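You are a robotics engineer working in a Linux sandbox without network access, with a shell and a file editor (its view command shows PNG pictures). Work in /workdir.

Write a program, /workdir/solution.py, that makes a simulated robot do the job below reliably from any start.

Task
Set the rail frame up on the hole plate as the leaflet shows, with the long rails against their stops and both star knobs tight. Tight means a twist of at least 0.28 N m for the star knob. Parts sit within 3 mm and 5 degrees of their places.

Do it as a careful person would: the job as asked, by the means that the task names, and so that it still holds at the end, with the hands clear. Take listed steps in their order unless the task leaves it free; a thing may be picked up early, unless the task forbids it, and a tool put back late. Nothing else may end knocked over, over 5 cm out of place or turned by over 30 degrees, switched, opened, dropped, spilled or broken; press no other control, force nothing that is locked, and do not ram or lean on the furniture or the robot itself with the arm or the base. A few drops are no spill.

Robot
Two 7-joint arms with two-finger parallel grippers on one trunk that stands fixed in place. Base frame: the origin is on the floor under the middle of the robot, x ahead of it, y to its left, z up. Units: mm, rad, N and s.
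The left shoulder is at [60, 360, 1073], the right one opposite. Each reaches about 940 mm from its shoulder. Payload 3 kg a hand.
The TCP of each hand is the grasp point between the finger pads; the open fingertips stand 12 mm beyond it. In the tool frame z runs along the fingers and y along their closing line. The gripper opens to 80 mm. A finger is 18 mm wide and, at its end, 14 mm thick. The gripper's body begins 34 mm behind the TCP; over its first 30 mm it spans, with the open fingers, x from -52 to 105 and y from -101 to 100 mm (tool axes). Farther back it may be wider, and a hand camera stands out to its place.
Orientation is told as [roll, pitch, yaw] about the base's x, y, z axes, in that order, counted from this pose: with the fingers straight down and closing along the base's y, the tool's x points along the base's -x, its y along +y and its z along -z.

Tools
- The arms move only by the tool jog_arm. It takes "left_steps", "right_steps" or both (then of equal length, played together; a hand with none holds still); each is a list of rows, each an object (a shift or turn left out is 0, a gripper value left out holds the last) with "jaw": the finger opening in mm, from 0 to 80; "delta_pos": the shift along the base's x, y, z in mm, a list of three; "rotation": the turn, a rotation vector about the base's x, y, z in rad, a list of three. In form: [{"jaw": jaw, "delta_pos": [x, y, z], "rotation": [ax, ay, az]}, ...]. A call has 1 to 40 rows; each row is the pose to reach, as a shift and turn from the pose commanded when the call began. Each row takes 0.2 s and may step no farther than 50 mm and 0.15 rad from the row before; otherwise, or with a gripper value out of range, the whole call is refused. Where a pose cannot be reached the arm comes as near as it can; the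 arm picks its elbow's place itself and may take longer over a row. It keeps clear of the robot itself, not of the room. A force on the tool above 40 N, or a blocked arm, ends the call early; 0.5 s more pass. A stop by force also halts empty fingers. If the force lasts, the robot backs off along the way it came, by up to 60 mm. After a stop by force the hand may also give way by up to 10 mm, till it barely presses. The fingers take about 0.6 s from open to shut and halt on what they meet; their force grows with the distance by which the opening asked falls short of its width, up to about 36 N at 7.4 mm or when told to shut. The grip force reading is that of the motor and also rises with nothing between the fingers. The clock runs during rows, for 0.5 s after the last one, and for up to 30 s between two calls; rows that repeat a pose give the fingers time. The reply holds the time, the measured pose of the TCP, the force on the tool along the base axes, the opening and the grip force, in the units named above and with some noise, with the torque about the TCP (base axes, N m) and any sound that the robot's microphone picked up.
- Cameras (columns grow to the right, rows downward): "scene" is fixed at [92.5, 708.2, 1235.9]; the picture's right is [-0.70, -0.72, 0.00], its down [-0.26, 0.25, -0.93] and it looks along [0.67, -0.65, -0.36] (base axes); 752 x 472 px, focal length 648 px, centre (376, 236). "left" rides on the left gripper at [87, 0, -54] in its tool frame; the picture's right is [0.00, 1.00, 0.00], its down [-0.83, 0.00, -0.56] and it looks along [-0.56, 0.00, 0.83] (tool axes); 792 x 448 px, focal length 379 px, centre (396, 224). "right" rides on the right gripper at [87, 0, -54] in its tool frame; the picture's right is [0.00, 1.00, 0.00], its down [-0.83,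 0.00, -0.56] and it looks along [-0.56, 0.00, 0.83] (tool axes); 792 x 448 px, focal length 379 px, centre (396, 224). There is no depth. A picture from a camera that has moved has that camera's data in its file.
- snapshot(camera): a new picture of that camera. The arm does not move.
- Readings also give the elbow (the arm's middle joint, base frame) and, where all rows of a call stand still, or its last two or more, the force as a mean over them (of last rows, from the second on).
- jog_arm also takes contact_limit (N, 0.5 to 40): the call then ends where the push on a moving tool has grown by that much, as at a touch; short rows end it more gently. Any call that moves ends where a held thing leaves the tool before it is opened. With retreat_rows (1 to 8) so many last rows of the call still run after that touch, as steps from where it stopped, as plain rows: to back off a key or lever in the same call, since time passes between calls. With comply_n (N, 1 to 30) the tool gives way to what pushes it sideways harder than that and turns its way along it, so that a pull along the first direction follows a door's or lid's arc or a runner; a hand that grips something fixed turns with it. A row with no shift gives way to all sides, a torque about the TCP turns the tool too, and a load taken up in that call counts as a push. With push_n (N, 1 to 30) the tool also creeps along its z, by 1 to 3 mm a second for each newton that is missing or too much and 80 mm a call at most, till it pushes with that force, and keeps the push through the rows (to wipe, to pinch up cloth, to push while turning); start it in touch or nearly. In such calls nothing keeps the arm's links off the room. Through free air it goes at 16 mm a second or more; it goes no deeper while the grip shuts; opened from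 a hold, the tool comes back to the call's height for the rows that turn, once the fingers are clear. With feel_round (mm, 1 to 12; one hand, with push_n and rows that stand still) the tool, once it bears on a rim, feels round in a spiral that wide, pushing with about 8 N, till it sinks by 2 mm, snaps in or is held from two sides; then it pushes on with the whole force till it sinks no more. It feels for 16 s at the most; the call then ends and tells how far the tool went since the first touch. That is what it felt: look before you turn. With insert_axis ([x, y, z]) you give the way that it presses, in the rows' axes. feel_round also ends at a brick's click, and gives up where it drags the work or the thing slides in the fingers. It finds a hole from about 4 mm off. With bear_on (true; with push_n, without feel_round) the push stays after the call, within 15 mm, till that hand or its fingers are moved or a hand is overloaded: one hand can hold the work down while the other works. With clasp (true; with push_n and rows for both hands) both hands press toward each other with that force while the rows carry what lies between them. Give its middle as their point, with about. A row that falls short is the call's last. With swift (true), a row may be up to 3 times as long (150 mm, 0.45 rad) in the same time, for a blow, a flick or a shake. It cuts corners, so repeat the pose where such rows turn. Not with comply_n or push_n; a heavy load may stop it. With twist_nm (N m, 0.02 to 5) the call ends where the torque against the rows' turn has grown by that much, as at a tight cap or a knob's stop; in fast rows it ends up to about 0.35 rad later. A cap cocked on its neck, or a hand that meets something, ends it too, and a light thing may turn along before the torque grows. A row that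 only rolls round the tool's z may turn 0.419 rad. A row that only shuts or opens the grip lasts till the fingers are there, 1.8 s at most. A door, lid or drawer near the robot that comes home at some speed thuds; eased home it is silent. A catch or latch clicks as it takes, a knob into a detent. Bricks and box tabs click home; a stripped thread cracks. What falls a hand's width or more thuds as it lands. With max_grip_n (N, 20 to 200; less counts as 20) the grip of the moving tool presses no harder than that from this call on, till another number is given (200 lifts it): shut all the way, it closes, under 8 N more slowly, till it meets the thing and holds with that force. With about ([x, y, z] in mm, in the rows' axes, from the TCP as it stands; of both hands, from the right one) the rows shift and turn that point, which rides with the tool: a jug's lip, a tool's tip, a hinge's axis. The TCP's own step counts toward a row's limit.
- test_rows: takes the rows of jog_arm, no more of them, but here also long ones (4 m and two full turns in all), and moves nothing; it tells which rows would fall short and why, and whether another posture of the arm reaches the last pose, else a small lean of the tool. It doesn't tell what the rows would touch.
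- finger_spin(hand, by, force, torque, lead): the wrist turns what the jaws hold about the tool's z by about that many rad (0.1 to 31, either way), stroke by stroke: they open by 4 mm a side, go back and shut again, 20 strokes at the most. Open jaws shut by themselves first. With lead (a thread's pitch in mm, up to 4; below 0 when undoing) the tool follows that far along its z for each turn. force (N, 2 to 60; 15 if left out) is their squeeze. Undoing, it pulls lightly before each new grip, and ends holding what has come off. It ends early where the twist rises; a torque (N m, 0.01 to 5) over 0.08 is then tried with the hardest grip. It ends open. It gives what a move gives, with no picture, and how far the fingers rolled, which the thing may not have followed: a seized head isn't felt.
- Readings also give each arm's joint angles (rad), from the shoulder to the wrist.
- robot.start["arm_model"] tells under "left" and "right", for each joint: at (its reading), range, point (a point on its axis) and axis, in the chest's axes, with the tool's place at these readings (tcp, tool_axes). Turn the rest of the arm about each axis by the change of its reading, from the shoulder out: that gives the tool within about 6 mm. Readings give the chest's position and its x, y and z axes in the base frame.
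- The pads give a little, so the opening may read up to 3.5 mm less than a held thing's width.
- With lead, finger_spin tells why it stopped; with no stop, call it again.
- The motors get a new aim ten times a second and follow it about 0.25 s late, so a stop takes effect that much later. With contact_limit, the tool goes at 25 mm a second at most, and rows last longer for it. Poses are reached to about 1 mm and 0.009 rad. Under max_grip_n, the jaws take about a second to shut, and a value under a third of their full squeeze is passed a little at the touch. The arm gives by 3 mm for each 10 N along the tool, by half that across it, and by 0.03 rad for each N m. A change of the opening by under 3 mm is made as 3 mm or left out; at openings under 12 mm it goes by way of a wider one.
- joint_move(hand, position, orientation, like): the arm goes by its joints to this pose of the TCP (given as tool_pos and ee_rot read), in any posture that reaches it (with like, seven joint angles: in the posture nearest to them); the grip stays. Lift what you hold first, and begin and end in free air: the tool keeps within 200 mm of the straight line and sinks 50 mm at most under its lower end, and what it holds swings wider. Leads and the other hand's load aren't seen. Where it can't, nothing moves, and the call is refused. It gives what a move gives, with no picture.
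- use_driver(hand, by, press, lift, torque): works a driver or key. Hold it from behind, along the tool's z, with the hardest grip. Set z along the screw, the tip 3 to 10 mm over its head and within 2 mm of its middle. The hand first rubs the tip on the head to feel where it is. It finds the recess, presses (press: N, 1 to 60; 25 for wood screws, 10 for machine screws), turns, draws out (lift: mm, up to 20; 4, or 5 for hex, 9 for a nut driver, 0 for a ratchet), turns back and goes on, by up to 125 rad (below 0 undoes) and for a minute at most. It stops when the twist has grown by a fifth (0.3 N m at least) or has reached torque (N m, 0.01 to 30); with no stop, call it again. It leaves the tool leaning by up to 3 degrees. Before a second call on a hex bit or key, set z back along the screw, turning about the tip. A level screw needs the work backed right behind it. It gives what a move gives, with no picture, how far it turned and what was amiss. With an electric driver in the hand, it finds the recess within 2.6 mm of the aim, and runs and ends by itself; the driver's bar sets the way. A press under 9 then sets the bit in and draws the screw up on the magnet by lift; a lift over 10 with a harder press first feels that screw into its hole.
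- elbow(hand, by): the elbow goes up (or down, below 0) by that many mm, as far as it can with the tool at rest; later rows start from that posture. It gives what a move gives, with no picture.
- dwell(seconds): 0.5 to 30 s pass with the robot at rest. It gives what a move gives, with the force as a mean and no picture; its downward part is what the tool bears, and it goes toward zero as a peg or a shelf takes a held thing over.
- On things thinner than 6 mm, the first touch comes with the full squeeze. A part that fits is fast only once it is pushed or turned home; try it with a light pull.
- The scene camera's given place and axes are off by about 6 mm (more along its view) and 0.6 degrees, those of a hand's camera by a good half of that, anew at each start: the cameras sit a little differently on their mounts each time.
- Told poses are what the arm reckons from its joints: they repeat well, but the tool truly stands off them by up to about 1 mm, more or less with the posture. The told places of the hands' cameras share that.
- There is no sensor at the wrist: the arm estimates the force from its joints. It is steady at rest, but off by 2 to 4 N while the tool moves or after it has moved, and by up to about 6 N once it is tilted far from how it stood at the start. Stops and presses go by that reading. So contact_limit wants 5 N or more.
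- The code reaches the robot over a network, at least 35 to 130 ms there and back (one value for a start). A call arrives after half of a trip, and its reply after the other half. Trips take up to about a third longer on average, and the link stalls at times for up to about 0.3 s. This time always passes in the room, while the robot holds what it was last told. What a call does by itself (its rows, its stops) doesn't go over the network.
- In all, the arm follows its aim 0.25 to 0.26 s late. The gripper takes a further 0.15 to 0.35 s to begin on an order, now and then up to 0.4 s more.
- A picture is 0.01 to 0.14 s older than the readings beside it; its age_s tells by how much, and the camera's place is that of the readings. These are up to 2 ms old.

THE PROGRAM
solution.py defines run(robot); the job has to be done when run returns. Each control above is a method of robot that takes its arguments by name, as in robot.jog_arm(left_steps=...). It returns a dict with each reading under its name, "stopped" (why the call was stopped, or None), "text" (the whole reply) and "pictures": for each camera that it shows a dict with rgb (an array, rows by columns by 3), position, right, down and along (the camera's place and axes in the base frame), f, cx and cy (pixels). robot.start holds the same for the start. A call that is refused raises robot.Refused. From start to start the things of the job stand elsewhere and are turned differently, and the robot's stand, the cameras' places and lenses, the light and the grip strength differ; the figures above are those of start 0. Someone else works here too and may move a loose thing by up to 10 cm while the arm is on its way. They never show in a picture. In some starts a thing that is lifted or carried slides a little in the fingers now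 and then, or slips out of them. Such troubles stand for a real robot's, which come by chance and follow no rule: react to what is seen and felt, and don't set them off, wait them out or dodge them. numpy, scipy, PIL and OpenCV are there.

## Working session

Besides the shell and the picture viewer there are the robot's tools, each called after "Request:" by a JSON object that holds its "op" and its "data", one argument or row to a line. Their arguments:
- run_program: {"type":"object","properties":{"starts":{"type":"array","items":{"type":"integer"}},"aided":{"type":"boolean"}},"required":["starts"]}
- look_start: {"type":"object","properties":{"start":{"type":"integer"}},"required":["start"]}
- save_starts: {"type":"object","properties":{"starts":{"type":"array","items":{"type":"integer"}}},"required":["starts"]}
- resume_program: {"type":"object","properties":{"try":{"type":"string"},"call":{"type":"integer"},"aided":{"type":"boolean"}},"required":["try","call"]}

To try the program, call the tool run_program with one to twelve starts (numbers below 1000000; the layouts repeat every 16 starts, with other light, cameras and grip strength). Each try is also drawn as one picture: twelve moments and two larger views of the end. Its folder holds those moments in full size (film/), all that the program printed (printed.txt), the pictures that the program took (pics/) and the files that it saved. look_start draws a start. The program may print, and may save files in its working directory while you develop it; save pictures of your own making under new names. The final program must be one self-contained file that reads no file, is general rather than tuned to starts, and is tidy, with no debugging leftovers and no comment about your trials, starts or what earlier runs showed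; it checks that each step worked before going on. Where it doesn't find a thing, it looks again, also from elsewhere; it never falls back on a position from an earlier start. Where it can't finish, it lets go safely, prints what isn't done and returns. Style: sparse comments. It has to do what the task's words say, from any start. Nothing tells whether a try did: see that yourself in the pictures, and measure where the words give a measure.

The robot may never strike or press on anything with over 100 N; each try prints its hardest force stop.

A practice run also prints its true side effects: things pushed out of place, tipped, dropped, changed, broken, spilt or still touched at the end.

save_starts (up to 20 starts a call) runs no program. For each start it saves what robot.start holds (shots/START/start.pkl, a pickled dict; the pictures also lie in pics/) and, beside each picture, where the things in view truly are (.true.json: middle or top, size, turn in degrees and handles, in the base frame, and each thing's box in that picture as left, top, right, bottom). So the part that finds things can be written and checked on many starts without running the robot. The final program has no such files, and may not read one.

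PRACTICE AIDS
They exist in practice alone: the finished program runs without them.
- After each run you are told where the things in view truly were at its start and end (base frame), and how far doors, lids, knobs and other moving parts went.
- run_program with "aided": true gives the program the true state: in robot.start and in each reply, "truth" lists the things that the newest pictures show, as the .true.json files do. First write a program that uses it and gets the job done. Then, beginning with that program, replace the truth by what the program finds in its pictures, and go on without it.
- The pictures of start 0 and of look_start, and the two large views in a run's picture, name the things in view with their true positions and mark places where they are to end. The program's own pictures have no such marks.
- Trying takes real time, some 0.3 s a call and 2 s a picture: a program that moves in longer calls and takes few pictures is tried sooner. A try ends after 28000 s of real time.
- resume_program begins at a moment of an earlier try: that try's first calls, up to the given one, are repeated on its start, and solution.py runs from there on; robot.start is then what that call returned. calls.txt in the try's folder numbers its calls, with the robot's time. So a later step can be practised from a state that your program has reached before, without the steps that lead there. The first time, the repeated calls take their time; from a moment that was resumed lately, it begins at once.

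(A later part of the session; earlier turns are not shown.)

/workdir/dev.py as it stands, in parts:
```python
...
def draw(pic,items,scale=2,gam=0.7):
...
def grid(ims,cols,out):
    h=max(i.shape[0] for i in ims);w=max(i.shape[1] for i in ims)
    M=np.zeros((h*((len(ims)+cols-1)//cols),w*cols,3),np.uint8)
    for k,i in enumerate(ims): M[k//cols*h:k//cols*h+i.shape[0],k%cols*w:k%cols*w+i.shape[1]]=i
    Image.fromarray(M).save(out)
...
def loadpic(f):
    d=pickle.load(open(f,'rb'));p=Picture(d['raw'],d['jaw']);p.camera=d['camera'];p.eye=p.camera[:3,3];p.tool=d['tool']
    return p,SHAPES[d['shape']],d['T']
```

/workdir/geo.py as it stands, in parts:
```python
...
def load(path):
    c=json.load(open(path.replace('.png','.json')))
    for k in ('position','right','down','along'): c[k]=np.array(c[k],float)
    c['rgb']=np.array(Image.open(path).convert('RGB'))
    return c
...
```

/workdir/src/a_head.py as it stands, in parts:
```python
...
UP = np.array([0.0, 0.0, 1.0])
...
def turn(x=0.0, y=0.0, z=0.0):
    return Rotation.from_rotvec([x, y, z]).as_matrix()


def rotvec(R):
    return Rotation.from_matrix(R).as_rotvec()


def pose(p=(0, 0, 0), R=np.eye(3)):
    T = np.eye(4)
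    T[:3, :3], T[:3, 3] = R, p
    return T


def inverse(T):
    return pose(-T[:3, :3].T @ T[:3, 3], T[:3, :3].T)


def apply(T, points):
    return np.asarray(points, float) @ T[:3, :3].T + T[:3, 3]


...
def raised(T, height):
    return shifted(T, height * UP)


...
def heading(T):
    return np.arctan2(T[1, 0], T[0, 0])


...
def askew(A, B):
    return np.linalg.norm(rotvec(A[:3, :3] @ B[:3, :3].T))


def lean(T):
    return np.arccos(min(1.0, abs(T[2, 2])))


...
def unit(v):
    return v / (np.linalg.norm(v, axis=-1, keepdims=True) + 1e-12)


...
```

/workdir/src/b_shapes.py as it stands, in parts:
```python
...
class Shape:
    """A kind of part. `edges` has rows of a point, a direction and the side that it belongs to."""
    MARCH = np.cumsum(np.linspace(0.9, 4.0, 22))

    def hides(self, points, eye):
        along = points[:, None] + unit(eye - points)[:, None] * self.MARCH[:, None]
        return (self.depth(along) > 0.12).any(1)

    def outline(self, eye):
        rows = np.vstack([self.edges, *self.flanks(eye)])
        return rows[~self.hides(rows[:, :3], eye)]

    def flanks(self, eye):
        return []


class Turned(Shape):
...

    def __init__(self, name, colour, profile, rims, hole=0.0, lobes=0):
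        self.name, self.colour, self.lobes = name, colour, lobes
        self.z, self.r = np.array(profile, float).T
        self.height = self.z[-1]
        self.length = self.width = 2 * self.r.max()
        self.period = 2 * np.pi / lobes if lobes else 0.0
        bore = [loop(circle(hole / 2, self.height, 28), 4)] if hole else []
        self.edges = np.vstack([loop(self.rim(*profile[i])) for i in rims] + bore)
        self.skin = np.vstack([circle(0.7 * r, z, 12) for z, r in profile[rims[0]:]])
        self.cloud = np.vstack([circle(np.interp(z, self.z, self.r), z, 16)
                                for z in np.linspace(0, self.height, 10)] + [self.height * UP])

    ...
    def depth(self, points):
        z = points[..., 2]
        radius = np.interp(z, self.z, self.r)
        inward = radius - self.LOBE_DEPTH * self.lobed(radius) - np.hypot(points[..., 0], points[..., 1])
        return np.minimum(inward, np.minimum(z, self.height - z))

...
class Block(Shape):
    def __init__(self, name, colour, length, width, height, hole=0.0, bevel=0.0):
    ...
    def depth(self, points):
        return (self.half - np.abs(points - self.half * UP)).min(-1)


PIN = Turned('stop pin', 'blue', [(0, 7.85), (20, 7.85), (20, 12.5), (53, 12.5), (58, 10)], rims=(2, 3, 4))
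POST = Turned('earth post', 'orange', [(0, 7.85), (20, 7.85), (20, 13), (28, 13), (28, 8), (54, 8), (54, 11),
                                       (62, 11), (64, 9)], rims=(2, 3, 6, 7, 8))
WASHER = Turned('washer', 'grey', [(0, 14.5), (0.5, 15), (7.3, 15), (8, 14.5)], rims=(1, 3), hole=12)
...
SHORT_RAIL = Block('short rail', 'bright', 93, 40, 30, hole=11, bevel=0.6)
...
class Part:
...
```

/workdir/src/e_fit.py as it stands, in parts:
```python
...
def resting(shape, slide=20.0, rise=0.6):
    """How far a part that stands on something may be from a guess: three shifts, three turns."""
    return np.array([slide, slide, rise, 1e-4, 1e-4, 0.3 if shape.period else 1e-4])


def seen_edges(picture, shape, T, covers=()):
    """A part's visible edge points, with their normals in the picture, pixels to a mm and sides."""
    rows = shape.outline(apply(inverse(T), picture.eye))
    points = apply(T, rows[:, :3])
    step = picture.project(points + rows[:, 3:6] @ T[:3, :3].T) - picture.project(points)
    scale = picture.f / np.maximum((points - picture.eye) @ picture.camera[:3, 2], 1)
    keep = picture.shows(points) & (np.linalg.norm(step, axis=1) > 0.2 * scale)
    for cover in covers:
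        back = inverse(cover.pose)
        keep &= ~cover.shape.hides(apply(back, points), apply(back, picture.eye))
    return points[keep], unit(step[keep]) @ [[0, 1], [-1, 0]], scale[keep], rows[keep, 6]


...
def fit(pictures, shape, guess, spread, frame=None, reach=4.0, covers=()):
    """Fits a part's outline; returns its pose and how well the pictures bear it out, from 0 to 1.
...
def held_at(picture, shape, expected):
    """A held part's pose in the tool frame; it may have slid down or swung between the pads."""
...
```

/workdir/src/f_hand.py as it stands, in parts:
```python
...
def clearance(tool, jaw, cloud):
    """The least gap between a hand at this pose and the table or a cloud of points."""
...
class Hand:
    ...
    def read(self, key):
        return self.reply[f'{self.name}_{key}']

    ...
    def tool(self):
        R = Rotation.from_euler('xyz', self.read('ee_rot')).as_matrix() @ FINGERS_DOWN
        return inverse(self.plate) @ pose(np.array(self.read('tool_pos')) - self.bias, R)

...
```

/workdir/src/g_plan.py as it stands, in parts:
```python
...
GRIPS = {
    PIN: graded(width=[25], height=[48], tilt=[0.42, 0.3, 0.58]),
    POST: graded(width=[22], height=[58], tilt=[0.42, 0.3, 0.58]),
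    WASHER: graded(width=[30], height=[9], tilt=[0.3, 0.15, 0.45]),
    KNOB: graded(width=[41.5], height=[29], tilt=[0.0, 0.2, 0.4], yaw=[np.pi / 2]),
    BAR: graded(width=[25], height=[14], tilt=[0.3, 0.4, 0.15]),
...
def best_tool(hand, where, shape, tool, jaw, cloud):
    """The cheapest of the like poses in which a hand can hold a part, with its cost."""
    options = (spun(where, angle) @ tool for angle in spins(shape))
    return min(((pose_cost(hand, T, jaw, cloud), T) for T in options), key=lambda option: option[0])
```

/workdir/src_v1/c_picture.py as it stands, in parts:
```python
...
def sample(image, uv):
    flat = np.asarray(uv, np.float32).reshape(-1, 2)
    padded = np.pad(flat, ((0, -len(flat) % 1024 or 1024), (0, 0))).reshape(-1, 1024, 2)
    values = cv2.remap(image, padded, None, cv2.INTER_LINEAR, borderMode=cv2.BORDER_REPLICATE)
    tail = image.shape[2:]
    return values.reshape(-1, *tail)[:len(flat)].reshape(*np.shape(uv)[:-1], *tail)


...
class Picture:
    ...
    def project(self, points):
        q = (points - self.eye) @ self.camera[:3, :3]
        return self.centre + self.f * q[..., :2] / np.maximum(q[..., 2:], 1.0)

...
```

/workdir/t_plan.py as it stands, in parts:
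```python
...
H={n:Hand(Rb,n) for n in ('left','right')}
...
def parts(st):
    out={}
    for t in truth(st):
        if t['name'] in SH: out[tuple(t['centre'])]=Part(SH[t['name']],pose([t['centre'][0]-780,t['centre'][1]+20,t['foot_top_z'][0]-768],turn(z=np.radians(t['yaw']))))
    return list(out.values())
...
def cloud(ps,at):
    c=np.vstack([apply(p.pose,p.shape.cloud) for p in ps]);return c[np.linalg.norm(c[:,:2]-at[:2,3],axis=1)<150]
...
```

View /workdir/tmp/a.png

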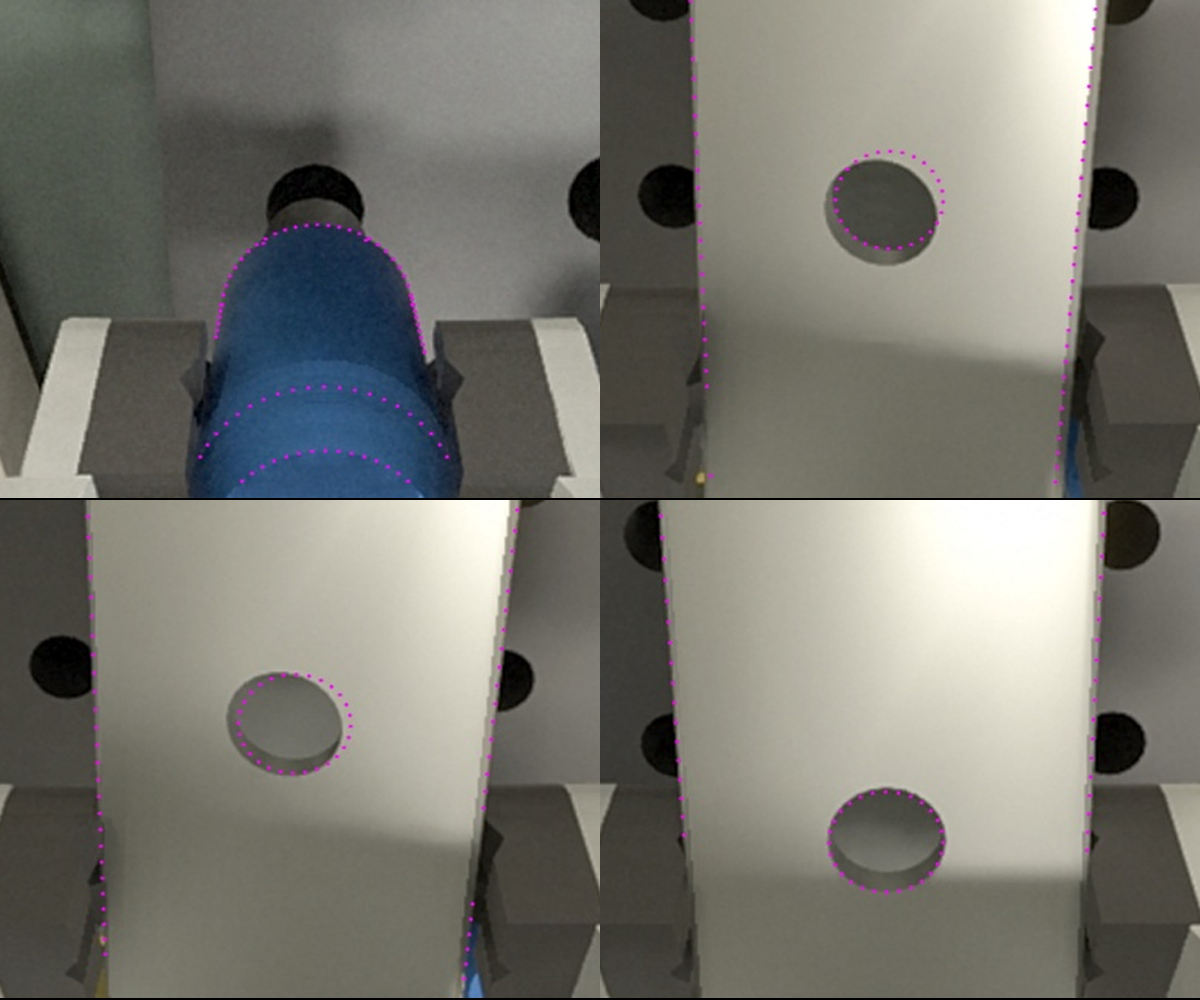

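```bash
cd /workdir && cat t_held.py t_plan.py; python - <<'E'
from dev import *
p,s,T=loadpic('runs/013_start199/o013_grip_stop.pkl')
im=(255*(p.raw['rgb']/255)**0.6).astype(np.uint8)[270:448,330:462]
a=cv2.resize(im,None,fx=5,fy=5,interpolation=cv2.INTER_CUBIC)
p2,s,T2=loadpic('runs/013_start199/o011_grip_stop.pkl')
im=(255*(p2.raw['rgb']/255)**0.6).astype(np.uint8)[270:448,330:462]
b=cv2.resize(im,None,fx=5,fy=5,interpolation=cv2.INTER_CUBIC)
grid([a,b],2,'tmp/a.png')
E
```

```text
from dev import *
fs=sorted(glob.glob('runs/0[01][0-9]_start3/o*_grip*.pkl'))
t0=time.process_time();n=0
for f in fs:
    p,s,T=loadpic(f)
    if s is KNOB: continue
    G=held_at(p,s,inverse(p.tool)@T);G=held_at(p,s,G);T0=p.tool@G
    a=p.tool[:3,1];frame=pose(p.tool[:3,3],turn(z=np.arctan2(-a[0],a[1])))
    out=[]
    for up,sw in ((1.5,0),(3,0.03),(5,-0.06),(8,0),(2,0.15)):
        g=frame@pose(up*UP,turn(y=sw))@inverse(frame)@T0
        U=p.tool@held_at(p,s,inverse(p.tool)@g);n+=1
        d=inverse(frame)@U@inverse(T0)@frame
        e=frame[:3,:3].T@(U[:3,3]-T0[:3,3])
        out.append('%4.1f %4.1f %4.0f'%(e[0],e[2],1000*rotvec(d[:3,:3])[1]))
    print(f[5:8],f.split('/')[-1][1:14],np.round(T0[:3,3]-T[:3,3],1),' | '.join(out))
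print((time.process_time()-t0)/n)
from dev import *
from t_det2 import truth,NAME
class Rb: start={}
H={n:Hand(Rb,n) for n in ('left','right')}
for h in H.values(): h.plate=pose([780,-20,768])
SH={'stop pin':PIN,'earth post':POST,'star knob':KNOB,'long frame rail':LONG_RAIL,'short frame rail':SHORT_RAIL,'clamp bar':BAR,'thrust washer':WASHER}
def parts(st):
    out={}
    for t in truth(st):
        if t['name'] in SH: out[tuple(t['centre'])]=Part(SH[t['name']],pose([t['centre'][0]-780,t['centre'][1]+20,t['foot_top_z'][0]-768],turn(z=np.radians(t['yaw']))))
    return list(out.values())
fixed=[Part(PLATE,pose([0,0,-28])),Part(STUD,pose([0,75,0])),Part(STUD,pose([0,-75,0]))]
pins=[Part(PIN,pose([x,y,-20])) for x,y in ((100,125),(100,-125),(-100,125),(-100,-125),(50,175),(-50,175))]+[Part(POST,pose([0,-175,-20]))]
def cloud(ps,at):
    c=np.vstack([apply(p.pose,p.shape.cloud) for p in ps]);return c[np.linalg.norm(c[:,:2]-at[:2,3],axis=1)<150]
if __name__=='__main__':
  for st in range(16):
    ps=parts(st);out=[]
    for p in ps:
        if p.shape in (SHORT_RAIL,BAR,WASHER):
            cl=cloud(fixed+pins+ps,p.pose);best=(np.inf,None)
            tgt=pose([0,75,{SHORT_RAIL:0,BAR:30,WASHER:42}[p.shape]]);cl2=cloud(fixed+pins+[Part(p.shape,tgt)]+([Part(SHORT_RAIL,pose([0,75,0]))] if p.shape is not SHORT_RAIL else []),tgt)
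            for g in sorted(GRIPS[p.shape],key=lambda g:g.cost):
                if g.cost>best[0]: break
                c,T=best_tool(H['right'],p.pose,p.shape,g.taking,g.jaw,cl)
                if c+g.cost<best[0]:
                    c2,T2=best_tool(H['right'],raised(tgt,2),p.shape,g.tool,g.jaw,cl2)
                    if c+c2+g.cost<best[0]: best=(c+c2+g.cost,g,T,c,c2)
            if best[1] is None: out.append('%s NONE %s %.0f'%(p.shape.name,p.pose[:2,3],np.degrees(heading(p.pose))))
            elif best[0]>3: out.append('%s %.1f(%.1f %.1f) gap %.1f %s'%(p.shape.name[:5],best[0],best[3],best[4],clearance(best[2],best[1].jaw,cl),best[1].tool[:3,3]))
    print(st,out)
```

View /workdir/tmp/a.png

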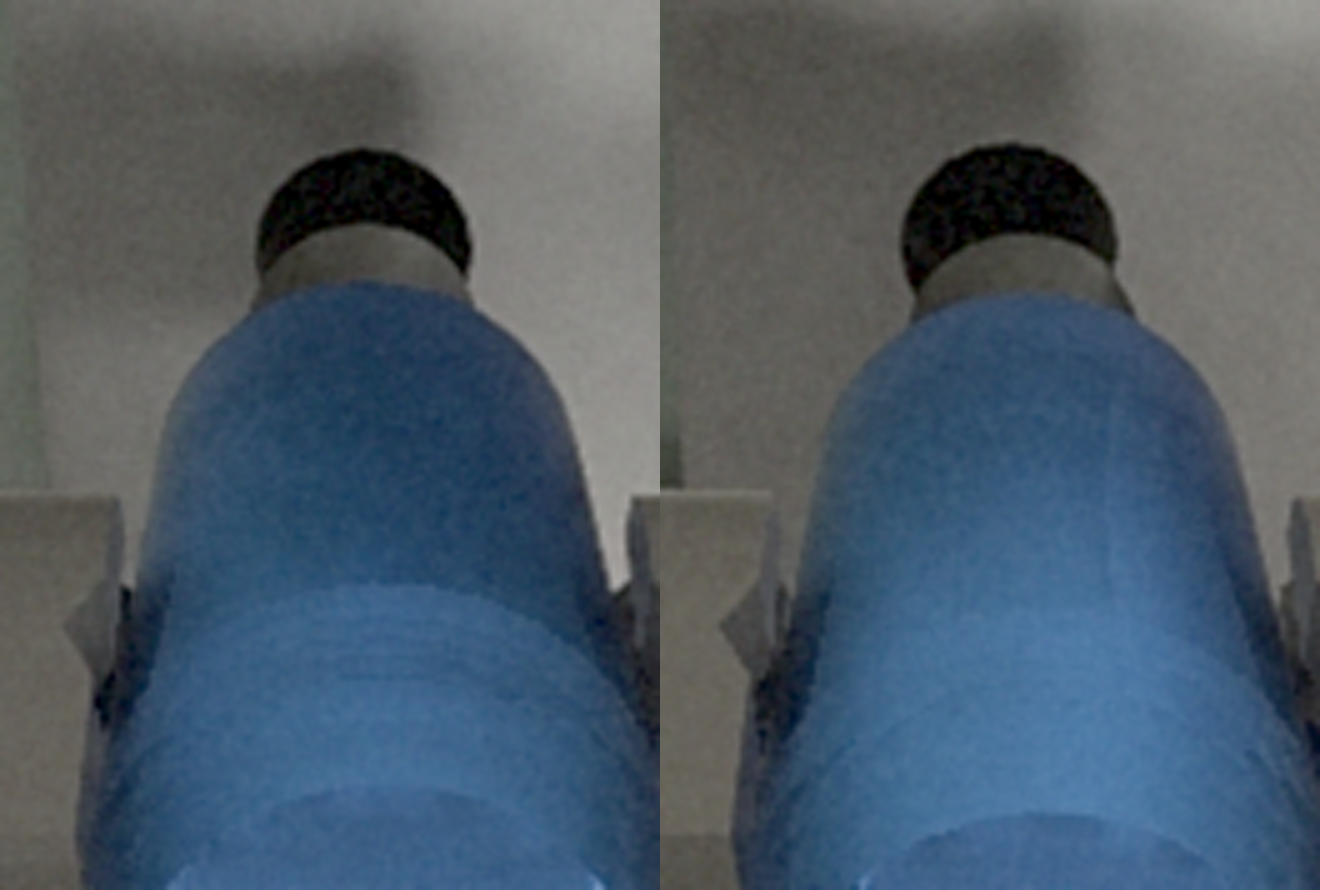

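```bash
cd /workdir && cat > t_tip.py <<'E'
from dev import *
import collections
for S in (PIN,POST):
  res=collections.defaultdict(list)
  for f in sorted(glob.glob('runs/013_start*/o*_grip_%s.pkl'%S.name.split()[0]))[::1]:
    if '199' in f and int(f.split('/o')[-1][:3])>12: continue
    p,s,T=loadpic(f)
    eye=apply(inverse(T),p.eye);d=unit(eye[:2])
    # scan along front generator
    for name,r,zs in (('tip',7.85,np.arange(-6,8,0.1)),('headlow',S.r[2],np.arange(15,25,0.1)),('top',S.r[-1],np.arange(S.height-6,S.height+5,0.1))):
        prof=[]
        for a in np.linspace(-0.5,0.5,11):
            dd=turn(z=a)[:2,:2]@d
            pts=apply(T,np.c_[np.tile(r*dd,(len(zs),1)),zs])
            prof.append(sample(p.rgb,p.project(pts)))
        g=np.linalg.norm(np.gradient(np.mean(prof,0),axis=0),axis=1)
        g=np.convolve(g,np.ones(7)/7,'same')
        res[name].append(zs[g.argmax()])
  for k,v in res.items(): print(S.name,k,len(v),np.percentile(v,[10,25,50,75,90]))
E
python t_tip.py
```

```text
stop pin tip 89 [0.3 0.7 1.1 1.2 1.3]
stop pin headlow 89 [15.3  19.6  19.8  19.9  20.02]
stop pin top 89 [58.   58.   58.   58.1  58.12]
earth post tip 21 [0.8 0.9 1.2 1.4 1.6]
earth post headlow 21 [15.6 16.1 16.3 16.6 17.1]
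earth post top 21 [58.3 58.3 58.3 58.4 58.6]
```

```bash
cd /workdir && cp -r src src_v2 && python - <<'E'
import re
p='src/b_shapes.py';s=open(p).read()
s=s.replace('''PIN = Turned('stop pin', 'blue', [(0, 7.85), (20, 7.85), (20, 12.5), (53, 12.5), (58, 10)], rims=(2, 3, 4))
POST = Turned('earth post', 'orange', [(0, 7.85), (20, 7.85), (20, 13), (28, 13), (28, 8), (54, 8), (54, 11),
                                       (62, 11), (64, 9)], rims=(2, 3, 6, 7, 8))''','''SHANK = [(0, 6.85), (1.1, 7.85), (20, 7.85)]
PIN = Turned('stop pin', 'blue', SHANK + [(20, 12.5), (53, 12.5), (58, 10)], rims=(3, 4, 5, 1), rounded=53)
POST = Turned('earth post', 'orange', SHANK + [(20, 13), (28, 13), (28, 8), (54, 8), (54, 11), (62, 11), (64, 9)],
              rims=(3, 4, 7, 8, 9, 1))''')
s=s.replace('''    def __init__(self, name, colour, profile, rims, hole=0.0, lobes=0):
        self.name, self.colour, self.lobes = name, colour, lobes''','''    def __init__(self, name, colour, profile, rims, hole=0.0, lobes=0, rounded=None):
        self.name, self.colour, self.lobes, self.rounded = name, colour, lobes, rounded''')
s=s.replace('''        return rows[~self.hides(rows[:, :3], eye)]
''','''        points = rows[:, :3]
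        faint = (points[:, 2] == self.rounded) & (self.depth(points + 3 * unit(points - eye)) > 0.3)
        return rows[~self.hides(points, eye) & ~faint]
''')
s=s.replace('''    MARCH = np.cumsum(np.linspace(0.9, 4.0, 22))
''','''    MARCH = np.cumsum(np.linspace(0.9, 4.0, 22))
    rounded = None
''')
open(p,'w').write(s)
p='src/e_fit.py';s=open(p).read()
s=s.replace('''    for cover in covers:
        back''','''    if shape in (PIN, POST) and T[2, 3] < -17 and lean(T) < 0.3:
        keep &= rows[:, 2] >= 20
    for cover in covers:
        back''')
open(p,'w').write(s)
E
cat > t_held2.py <<'E'
from dev import *
import sys
name=sys.argv[1]
fs=sorted(glob.glob('runs/013_start*/o*_grip_%s.pkl'%name))
for f in fs:
    n=int(f.split('/o')[-1][:3])
    if '199' in f and n>15: continue
    p,s,T=loadpic(f)
    a=p.tool[:3,1];frame=pose(p.tool[:3,3],turn(z=np.arctan2(-a[0],a[1])))
    out=[];T0=None
    for up,sw in ((0,0),(3,0.03),(-1,-0.06)):
        g=frame@pose(up*UP,turn(y=sw))@inverse(frame)@T
        U=p.tool@held_at(p,s,inverse(p.tool)@g)
        d=inverse(frame)@U@inverse(T)@frame
        e=frame[:3,:3].T@(U[:3,3]-T[:3,3])
        out.append([e[0],e[1],e[2],1000*rotvec(d[:3,:3])[1]])
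    out=np.array(out)
    if np.abs(out[:,:2]).max()>0.6: print(f[14:22],' | '.join('%4.1f %4.1f %4.1f %4.0f'%tuple(o) for o in out))
print(len(fs))
E
time python t_held2.py stop; python t_held2.py earth
```

```text
199/o003 -2.0  0.0  1.2   60 | -2.0  0.0  1.3   59 | -2.0  0.0  1.3   59
199/o004 -2.1 -0.0  1.7   61 | -2.1 -0.0  1.7   61 | -2.1 -0.0  1.7   61
199/o005 -2.0 -0.1  1.6   61 | -2.0 -0.1  1.6   61 | -2.0 -0.1  1.6   61
199/o006 -2.0 -0.0  1.5   63 | -2.0 -0.0  1.5   62 | -2.0 -0.0  1.4   63
199/o009 -2.1 -0.0  1.5   59 | -2.1 -0.0  1.5   59 | -2.1 -0.0  1.5   59
199/o015 -2.2 -0.0  1.5   64 | -2.3 -0.0  1.7   62 | -2.3 -0.0  1.7   62
200/o005 -0.0 -0.0  0.1   -1 | -0.6 -0.1  1.5   -2 | -0.0 -0.1  0.2   -2
105
21
real	1m33.361s
user	1m33.341s
sys	0m0.188s
```

```bash
cd /workdir && grep -B1 'o0[01][0-9]_grip' runs/013_start199/log.txt | grep -v '^--' | paste - - | cut -c1-120; python - <<'E'
from dev import *
ims=[]
for n in ('013','014','015','009'):
    p,s,T=loadpic('runs/013_start199/o%s_grip_stop.pkl'%n)
    U=p.tool@held_at(p,s,inverse(p.tool)@T)
    print(U[:3,3]-T[:3,3])
    ims.append(draw(p,[(s,U)],scale=3)[270*3:448*3,340*3:452*3])
grid(ims,4,'tmp/a.png')
E
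```

```text
grip stop pin [-0.14 -0.05 -0.07] [-1.09  2.51  0.  ] 0.67 0.7	     o001_grip_stop
grip stop pin [-0.86 -0.16 -1.58] [ -1.06 -70.6   -0.  ] 0.67 0.73	     o003_grip_stop
grip stop pin [-0.05  0.02  0.13] [-0.39 -0.63 -0.01] 0.74 0.77	     o004_grip_stop
grip stop pin [-0.03 -0.01  0.14] [0.5  0.28 0.01] 0.74 0.77	     o005_grip_stop
grip stop pin [-0.04  0.01  0.05] [-0.84 -1.39 -0.01] 0.75 0.78	     o006_grip_stop
grip stop pin [-0.27  0.17  0.49] [-2.93  0.07 -0.  ] 0.78 0.81	     o007_grip_stop
grip stop pin [-0.37 -0.18 -1.2 ] [ -3.56 -69.45  -0.2 ] 0.68 0.72	     o009_grip_stop
grip stop pin [ 0.09 -0.14 -0.04] [-1.44  2.25 -0.03] 0.69 0.72	     o011_grip_stop
grip stop pin [ 0.05 -0.12 -0.23] [-1.48 -1.57 -0.02] 0.7 0.73	     o013_grip_stop
grip stop pin [-0.86 -0.14 -1.55] [  3.35 -57.77   0.07] 0.68 0.75	     o015_grip_stop
grip stop pin [-0.05  0.01  0.13] [-0.06  0.24 -0.  ] 0.78 0.81	     o016_grip_stop
grip stop pin [-0.05 -0.02  0.09] [ 0.36 -1.32  0.  ] 0.76 0.79	     o017_grip_stop
grip stop pin [-0.03  0.    0.07] [-0.46 -0.47 -0.01] 0.76 0.79	     o018_grip_stop
grip stop pin [-0.04  0.01  0.06] [-0.95 -0.86 -0.01] 0.78 0.81	     o019_grip_stop
[-0.06 -0.01 -0.1 ]Traceback (most recent call last):
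  File "<stdin>", line 4, in <module>
  File "/workdir/dev.py", line 34, in loadpic
    d=pickle.load(open(f,'rb'));p=Picture(d['raw'],d['jaw']);p.camera=d['camera'];p.eye=p.camera[:3,3];p.tool=d['tool']
                  ~~~~^^^^^^^^
FileNotFoundError: [Errno 2] No such file or directory: 'runs/013_start199/o014_grip_stop.pkl'
```

View /workdir/tmp/a.png

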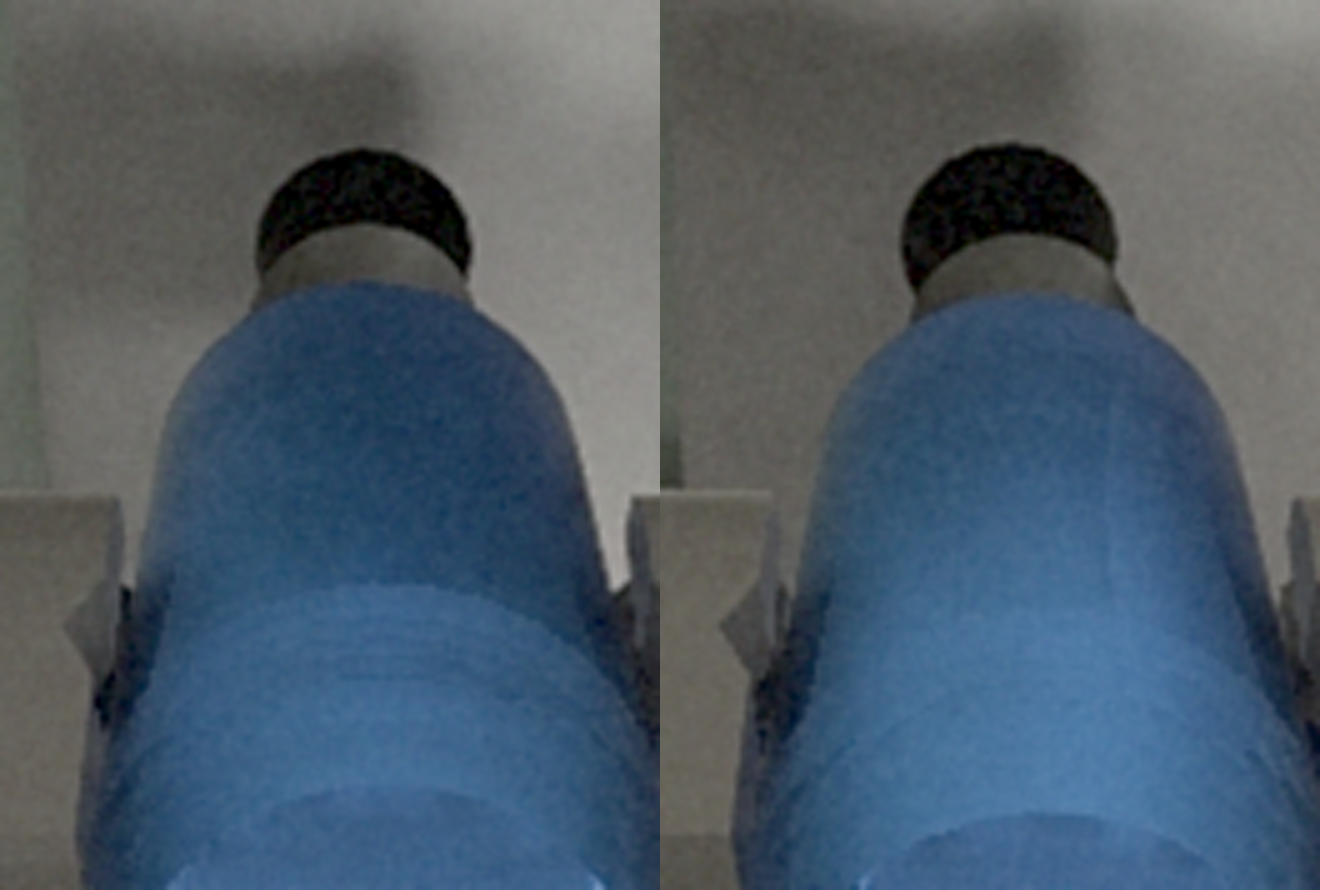

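```bash
cd /workdir && python - <<'E'
from dev import *
ims=[]
for n in ('024','025','026','022'):
    p,s,T=loadpic('runs/013_start196/o%s_grip_short.pkl'%n)
    a=p.tool[:3,1];frame=pose(p.tool[:3,3],turn(z=np.arctan2(-a[0],a[1])))
    best=None
    for roll in (0,0.1,-0.1,0.2,-0.2):
        g=frame@pose(R=turn(x=roll))@inverse(frame)@T
        U,sc=fit([p],s,g,np.array([0.8,0.5,2,0.06,0.03,0.02]),frame,2.5)
        d=inverse(frame)@U@inverse(T)@frame
        print(n,roll,round(sc,2),U[:3,3]-T[:3,3],rotvec(d[:3,:3])*1000,p.jaw)
        if best is None or sc>best[1]: best=(U,sc)
    print(best[0][:3,3])
    ims.append(draw(p,[(s,best[0])],scale=1.5)[100:,394:794])
grid(ims,4,'tmp/a.png')
E
cat > t_plan2.py <<'E'
from t_plan import *
for st in range(16):
    ps=parts(st);out=[]
    for p in ps:
        if p.shape in (SHORT_RAIL,):
            cl=cloud(fixed+pins+ps,p.pose);best=(np.inf,None)
            tgt=pose([0,75,0]);cl2=cloud(fixed+pins+[Part(p.shape,tgt)],tgt)
            for g in sorted(GRIPS[p.shape],key=lambda g:g.cost):
                if g.cost>best[0]: break
                c,T=best_tool(H['right'],p.pose,p.shape,g.taking,g.jaw,cl)
                if c+g.cost<best[0]:
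                    c2,T2=best_tool(H['right'],raised(tgt,2),p.shape,g.tool,g.jaw,cl2)
                    if c+c2+g.cost<best[0]: best=(c+c2+g.cost,g,T,c,c2)
            if best[1] is None: out.append('NONE %s %.0f'%(p.pose[:2,3],np.degrees(heading(p.pose))))
            else: out.append('%.1f gap %.1f %s roll %.1f @%s'%(best[0],clearance(best[2],best[1].jaw,cl),best[1].tool[:3,3],askew(best[1].tool,best[1].taking),p.pose[:2,3]))
    print(st,out)
E
python t_plan2.py
```

```text
024 0 0.56 [-0.66 -0.83  2.16] [ 19.   -18.37  -7.33] 40.9
024 0.1 0.6 [-0.68 -2.04  2.35] [ 67.68 -18.63  -8.3 ] 40.9
024 -0.1 0.58 [-0.47  1.1   0.28] [-40.42 -17.29  -3.47] 40.9
024 0.2 0.66 [-0.63 -3.45  2.79] [121.88 -16.33  -8.7 ] 40.9
024 -0.2 0.63 [-0.41  2.13  0.48] [-80.33 -15.62  -5.43] 40.9
[  0.74 -78.88  75.07]
025 0 0.59 [-0.09 -0.75  2.03] [18.49  0.27 -3.91] 40.7
025 0.1 0.65 [-0.14 -2.26  2.26] [78.35 -2.02 -4.46] 40.7
025 -0.1 0.56 [0.02 0.45 2.03] [-30.67   5.09  -3.2 ] 40.7
025 0.2 0.71 [-0.1  -3.33  2.56] [120.16  -1.35  -4.41] 40.7
025 -0.2 0.49 [0.04 2.91 1.  ] [-110.      5.08   -1.29] 40.7
[ -0.43 -79.33  75.31]
026 0 0.59 [ 0.09 -0.08  0.22] [ 3.91  3.2  -1.66] 40.7
026 0.1 0.67 [ 0.1  -1.93  0.48] [77.93  1.06 -2.14] 40.7
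026 -0.1 0.56 [0.25 1.25 0.28] [-50.07  10.46  -0.43] 40.7
026 0.2 0.74 [ 0.28 -3.05  0.74] [122.46   5.75  -2.04] 40.7
026 -0.2 0.52 [ 0.    3.97 -0.29] [-142.18    5.33    0.05] 40.7
[  0.08 -79.44  73.7 ]
022 0 0.8 [-0.02  0.13  0.01] [-6.36 -0.58  1.35] 39.6
022 0.1 0.78 [-0.01 -1.33  0.07] [49.57 -0.32  4.8 ] 39.6
022 -0.1 0.78 [0.   1.44 0.06] [-57.45   0.04  -0.28] 39.6
022 0.2 0.71 [-0.04 -3.25  0.23] [122.87  -1.16  14.08] 39.6
022 -0.2 0.71 [-0.14  4.2   0.2 ] [-157.42   -4.59   -2.15] 39.6
[-0.2  74.93 75.74]
0 ['0.2 gap 5.5 [-12.   0.  28.] roll 0.0 @[ -83. -306.]', '0.7 gap 4.9 [-12.   0.  28.] roll 0.1 @[  50. -276.]']
1 ['0.1 gap 5.5 [-12.   0.  28.] roll 0.0 @[-104. -279.]', 'NONE [  73. -230.] -13']
2 ['0.2 gap 4.9 [-12.   0.  28.] roll 0.0 @[ -80. -244.]', '0.2 gap 5.5 [-12.   0.  28.] roll 0.0 @[  40. -311.]']
3 ['0.1 gap 5.5 [-12.   0.  28.] roll 0.0 @[ -94. -278.]', '0.1 gap 5.5 [-12.   0.  28.] roll 0.0 @[  47. -295.]']
4 ['NONE [ -80. -228.] 0', '2.3 gap 4.8 [-22.   0.  32.] roll 0.2 @[  63. -239.]']
5 ['0.5 gap 3.4 [-12.   0.  28.] roll 0.0 @[ -92. -243.]', '0.5 gap 5.4 [-12.   0.  28.] roll 0.1 @[  58. -282.]']
6 ['0.2 gap 5.5 [-12.   0.  28.] roll 0.0 @[ -99. -262.]', '1.0 gap 4.4 [-12.   0.  32.] roll 0.0 @[  63. -277.]']
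7 ['0.1 gap 5.5 [-12.   0.  28.] roll 0.0 @[ -63. -265.]', '2.1 gap 5.4 [-32.   0.  32.] roll 0.1 @[  56. -247.]']
8 ['0.1 gap 5.5 [-12.   0.  28.] roll 0.0 @[ -82. -256.]', '0.1 gap 5.5 [-12.   0.  28.] roll 0.0 @[  59. -272.]']
9 ['0.1 gap 5.5 [-12.   0.  28.] roll 0.0 @[ -58. -269.]', '0.1 gap 5.5 [-12.   0.  28.] roll 0.0 @[  75. -256.]']
10 ['0.1 gap 5.5 [-12.   0.  28.] roll 0.0 @[ -80. -256.]', '2.2 gap 5.5 [-22.   0.  32.] roll 0.2 @[  41. -258.]']
11 ['0.1 gap 5.5 [-12.   0.  28.] roll 0.0 @[ -74. -269.]', '0.3 gap 5.5 [-12.   0.  28.] roll 0.0 @[ 126. -247.]']
12 ['0.1 gap 5.5 [-12.   0.  28.] roll 0.0 @[-105. -263.]', '0.5 gap 3.6 [-12.   0.  28.] roll 0.0 @[  12. -255.]']
13 ['1.2 gap 3.3 [-12.   0.  28.] roll 0.0 @[ -79. -243.]', '2.2 gap 3.4 [-12.   0.  32.] roll 0.2 @[  70. -262.]']
14 ['0.1 gap 5.5 [-12.   0.  28.] roll 0.0 @[ -84. -276.]', '5.6 gap 3.6 [12.  0. 32.] roll 0.0 @[  80. -242.]']
15 ['0.2 gap 5.5 [-12.   0.  28.] roll 0.0 @[ -73. -268.]', '1.5 gap 5.4 [-22.   0.  32.] roll 0.1 @[  48. -265.]']
```

View /workdir/tmp/a.png

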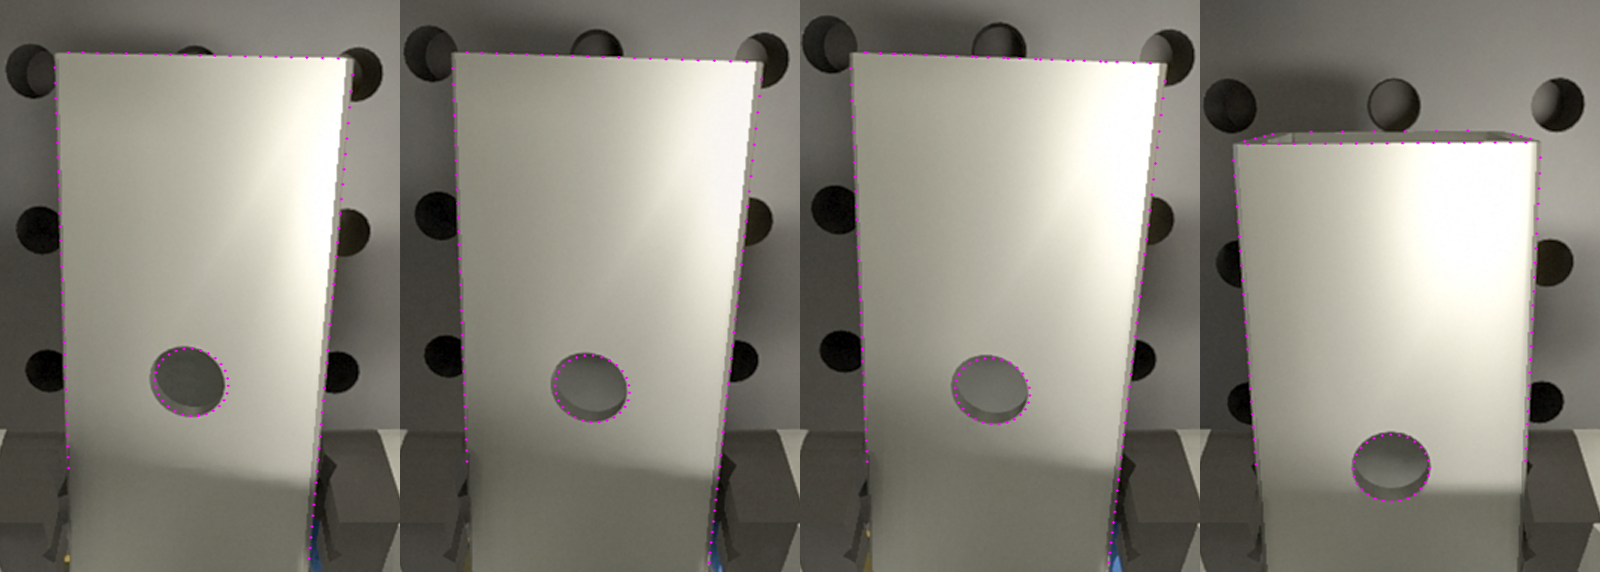

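```bash
cd /workdir && for r in 197 198 202 204; do echo == $r; grep -A1 ' fin 0' runs/013_start$r/log.txt | grep -v '^--' | paste - - | sed "s/{'by.*1.5}//; s/TEXT//; s/  */ /g" | cut -c1-250; done; grep -n 'finger_spin' runs/013_start200/calls.txt | head -3; python - <<'E'
import pickle
s=pickle.load(open('/workdir/shots/3/start.pkl','rb'))
m=s['arm_model']['left']
print(type(m), m.keys() if isinstance(m,dict) else '')
print(str(m)[:1500])
E
```

```text
== 197
 761.0 l fin 0 [ 0.57 74.69 86.73] F [-0.7, 1.7, -1.0] jaw 61.4 0.0 	 fingers rolled: 16.232 | strokes: 6
 826.5 l fin 0 [ 0.07 74.39 83.73] F [0.4, 1.2, 0.0] jaw 61.4 0.1 	 fingers rolled: 15.708 | strokes: 6
 900.5 l fin 0 [-0.13 74.89 83.53] F [0.2, 0.8, -2.6] jaw 61.8 0.0 the twist at the wrist rose to the torque asked for 	 fingers rolled: 10.472 | strokes: 8 | stopped: the twist at the wrist rose to the torque asked for
 1040.4 r fin 0 [ -0.06 -74.64 85.43] F [0.5, -1.1, -1.3] jaw 61.4 0.0 	 fingers rolled: 20.769 | strokes: 7
 1108.5 r fin 0 [ -0.16 -74.84 82.33] F [1.3, -0.6, 0.5] jaw 61.4 0.0 	 fingers rolled: 15.533 | strokes: 6
 1159.9 r fin 0 [ -0.06 -76.04 79.93] F [0.7, -0.6, -0.8] jaw 61.4 0.1 the twist at the wrist rose to the torque asked for 	 fingers rolled: 6.964 | strokes: 5 | stopped: the twist at the wrist rose to the torque asked for
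== 198
 814.9 l fin 0 [-1.38 75.9 87.82] F [0.0, -0.1, -0.7] jaw 61.6 0.0 	 fingers rolled: 16.232 | strokes: 6
 879.9 l fin 0 [-0.88 75. 85.72] F [-0.3, -0.2, -1.4] jaw 61.2 0.1 	 fingers rolled: 15.708 | strokes: 6
 937.8 l fin 0 [ 0.02 75.6 83.32] F [0.5, 0.2, -2.4] jaw 61.2 0.1 the twist at the wrist rose to the torque asked for 	 fingers rolled: 6.772 | strokes: 6 | stopped: the twist at the wrist rose to the torque asked for
 1077.8 r fin 0 [ -0.3 -73.42 81.51] F [1.0, 2.6, 2.9] jaw 61.2 0.1 	 fingers rolled: 20.595 | strokes: 7
 1143.1 r fin 0 [ 1.2 -75.03 77.11] F [1.5, 1.8, 3.0] jaw 61.6 0.1 	 fingers rolled: 15.708 | strokes: 6
 1169.0 r fin 0 [ -0. -74.82 77.31] F [0.0, 1.0, 0.8] jaw 61.6 0.1 the twist at the wrist rose to the torque asked for 	 fingers rolled: 1.92 | strokes: 3 | stopped: the twist at the wrist rose to the torque asked for
== 202
 734.4 l fin 0 [-0.22 74.73 84.65] F [1.9, -1.1, -2.8] jaw 61.5 0.0 	 fingers rolled: 16.232 | strokes: 6
 800.1 l fin 0 [ 0.18 74.93 81.75] F [1.2, -0.8, 0.2] jaw 61.5 0.1 	 fingers rolled: 15.708 | strokes: 6
 838.7 l fin 0 [ 0.98 75.03 80.55] F [-0.4, -0.5, -0.5] jaw 61.6 0.1 the twist at the wrist rose to the torque asked for 	 fingers rolled: 5.568 | strokes: 4 | stopped: the twist at the wrist rose to the torque asked for
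== 204
 730.8 l fin 0 [ 0.24 74.61 88.26] F [-1.3, 0.1, -0.4] jaw 61.6 0.1 	 fingers rolled: 16.232 | strokes: 6
 795.6 l fin 0 [ 0.74 75.31 85.96] F [0.5, -0.7, -0.5] jaw 61.6 0.1 	 fingers rolled: 15.708 | strokes: 6
 843.9 l fin 0 [-0.36 75.01 84.16] F [1.4, 0.9, 0.1] jaw 61.6 0.0 the twist at the wrist rose to the torque asked for 	 fingers rolled: 6.772 | strokes: 5 | stopped: the twist at the wrist rose to the torque asked for
 981.0 r fin 0 [ 1.13 -74.21 87.4 ] F [0.6, 1.0, 1.5] jaw 61.6 0.1 	 fingers rolled: 20.769 | strokes: 7
 1045.1 r fin 0 [ -0.97 -74.62 84.6 ] F [-0.2, 0.4, 0.4] jaw 61.6 0.1 	 fingers rolled: 15.533 | strokes: 6
 1093.2 r fin 0 [ 0.04 -75.02 83.7 ] F [-0.2, 1.0, 0.3] jaw 61.6 0.0 the twist at the wrist rose to the torque asked for 	 fingers rolled: 6.894 | strokes: 5 | stopped: the twist at the wrist rose to the torque asked for
396:396 751.9 s finger_spin
397:397 818.6 s finger_spin
398:398 893.2 s finger_spin
<class 'dict'> dict_keys(['at', 'range', 'point', 'axis', 'slides', 'tcp', 'tool_axes'])
{'at': [0.02496, -0.10891, -0.00087, 2.28935, -0.00087, 0.96203, 0.02321], 'range': [[-2.86234, 2.86234], [-1.72788, 1.72788], [-2.86234, 2.86234], [0.10472, 3.03687], [-2.86234, 2.86234], [-0.57596, 3.12414], [-3.64774, 2.07694]], 'point': [[60.0, 360.0, 0.0], [60.0, 360.0, 0.0], [25.7, 360.9, 314.1], [107.7, 358.9, 323.1], [469.6, 350.2, 170.8], [469.6, 350.2, 170.8], [557.5, 348.1, 63.8]], 'axis': [[0.0, 0.0, -1.0], [0.0249, 0.9997, 0.0], [0.1086, -0.0027, -0.9941], [0.024, 0.9997, -0.0001], [-0.8196, 0.0197, 0.5726], [0.0245, 0.9997, 0.0006], [0.0009, -0.0007, 1.0]], 'slides': [False, False, False, False, False, False, False], 'tcp': [557.4, 348.2, -36.2], 'tool_axes': [[-1.0, 0.0014, 0.0009], [0.0014, 1.0, 0.0007], [-0.0009, 0.0007, -1.0]]}
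```

```bash
cd /workdir && python - <<'E'
import glob,re,collections,numpy as np
st=collections.defaultdict(list)
for f in sorted(glob.glob('runs/013_start*/log.txt')):
    L=open(f).read().split('\n')
    end=[i for i,l in enumerate(L) if l.startswith('STEP stop pin 1')][0]
    c=collections.Counter()
    for i,l in enumerate(L):
        m=re.match(r'(spot|refind|sits|grip) ([a-z ]+?) \[.*?(\d\.\d+)( True| False)?$',l)
        if m:
            st[m[1],m[2]].append(float(m[3]))
            if m[1]=='spot' and i<end: c[m[2]]+=1
    print(f[14:17],{k:(c[k],n) for k,n in {'long rail':2,'short rail':2,'clamp bar':2,'washer':2,'stop pin':6,'earth post':1,'star knob':2,'pin rack':1}.items() if c[k]!=n})
for k in sorted(st):
    v=np.sort(st[k]);print(k,len(v),v[:7],np.median(v))
E
```

```text
193 {'pin rack': (0, 1)}
196 {'pin rack': (0, 1)}
197 {'pin rack': (0, 1)}
198 {'pin rack': (0, 1)}
199 {'pin rack': (0, 1)}
200 {'pin rack': (0, 1)}
202 {'pin rack': (0, 1)}
203 {'pin rack': (0, 1)}
204 {'pin rack': (0, 1)}
205 {'pin rack': (0, 1)}
206 {'pin rack': (0, 1)}
207 {'pin rack': (0, 1)}
('grip', 'clamp bar') 11 [0.83 0.87 0.88 0.88 0.9  0.9  0.91] 0.9
('grip', 'earth post') 21 [0.74 0.74 0.74 0.75 0.75 0.77 0.77] 0.8
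('grip', 'long rail') 16 [0.78 0.79 0.83 0.83 0.86 0.87 0.89] 0.89
('grip', 'short rail') 25 [0.55 0.57 0.59 0.64 0.64 0.69 0.72] 0.8
('grip', 'star knob') 11 [0.67 0.67 0.68 0.68 0.68 0.69 0.71] 0.69
('grip', 'stop pin') 105 [0.6  0.63 0.64 0.65 0.65 0.66 0.66] 0.77
('grip', 'washer') 11 [0.68 0.89 0.9  0.91 0.92 0.93 0.93] 0.93
('refind', 'clamp bar') 19 [0.76 0.81 0.83 0.83 0.83 0.86 0.9 ] 0.95
('refind', 'earth post') 25 [0.58 0.61 0.61 0.61 0.61 0.62 0.64] 0.68
('refind', 'long rail') 26 [0.35 0.64 0.76 0.77 0.77 0.77 0.77] 0.81
('refind', 'pin rack') 3 [0.91 0.99 0.99] 0.99
('refind', 'short rail') 34 [0.05 0.08 0.14 0.58 0.67 0.67 0.71] 0.77
('refind', 'star knob') 20 [0.59 0.6  0.6  0.6  0.62 0.66 0.68] 0.685
('refind', 'stop pin') 91 [0.48 0.57 0.58 0.61 0.61 0.63 0.63] 0.72
('refind', 'washer') 39 [0.26 0.3  0.3  0.32 0.32 0.33 0.34] 0.62
('sits', 'clamp bar') 16 [0.8  0.81 0.81 0.82 0.83 0.84 0.84] 0.845
('sits', 'earth post') 24 [0.59 0.61 0.62 0.64 0.64 0.64 0.64] 0.665
('sits', 'long rail') 48 [0.36 0.36 0.39 0.39 0.4  0.41 0.41] 0.815
('sits', 'short rail') 24 [0.63 0.71 0.75 0.77 0.78 0.78 0.79] 0.815
('sits', 'star knob') 68 [0.18 0.19 0.24 0.24 0.25 0.27 0.27] 0.63
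('sits', 'stop pin') 100 [0.54 0.56 0.57 0.6  0.6  0.61 0.61] 0.72
('sits', 'washer') 16 [0.   0.   0.   0.   0.   0.   0.41] 0.43
('spot', 'clamp bar') 24 [0.58 0.6  0.61 0.7  0.76 0.76 0.78] 0.835
('spot', 'earth post') 12 [0.63 0.65 0.65 0.67 0.68 0.69 0.69] 0.69
('spot', 'long rail') 24 [0.45 0.46 0.51 0.79 0.8  0.8  0.8 ] 0.85
('spot', 'pin rack') 3 [0.46 0.84 0.88] 0.84
('spot', 'short rail') 29 [0.78 0.81 0.82 0.83 0.83 0.84 0.86] 0.9
('spot', 'star knob') 24 [0.51 0.51 0.54 0.55 0.55 0.55 0.55] 0.57
('spot', 'stop pin') 75 [0.47 0.48 0.53 0.55 0.58 0.59 0.62] 0.75
('spot', 'washer') 31 [0.46 0.47 0.47 0.47 0.48 0.48 0.49] 0.57
```

```bash
cd /workdir && python - <<'E'
from dev import *
ims=[]
fs=sorted(glob.glob('runs/013_start*/o*_refind_washer.pkl'))
print(len(fs))
for f in fs[::2][:8]+sorted(glob.glob('runs/013_start*/o*_sits_washer.pkl'))[::4][:4]:
    p,s,T=loadpic(f)
    u=p.project(apply(T,[0,0,4])).astype(int)
    r=int(26*p.f/np.linalg.norm(T[:3,3]-p.eye))
    for it in ([],[(s,T)]):
        im=draw(p,it,scale=3)
        c=im[max(0,(u[1]-r)*3):(u[1]+r)*3,max(0,(u[0]-r)*3):(u[0]+r)*3]
        c=cv2.resize(c,(220,220),interpolation=cv2.INTER_AREA)
        cv2.putText(c,f[14:22]+' %.2f'%fit([p],s,T,resting(s))[1],(2,12),0,0.45,(255,255,0),1)
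        ims.append(c)
grid(ims,6,'tmp/a.png')
E
```

```text
16
```

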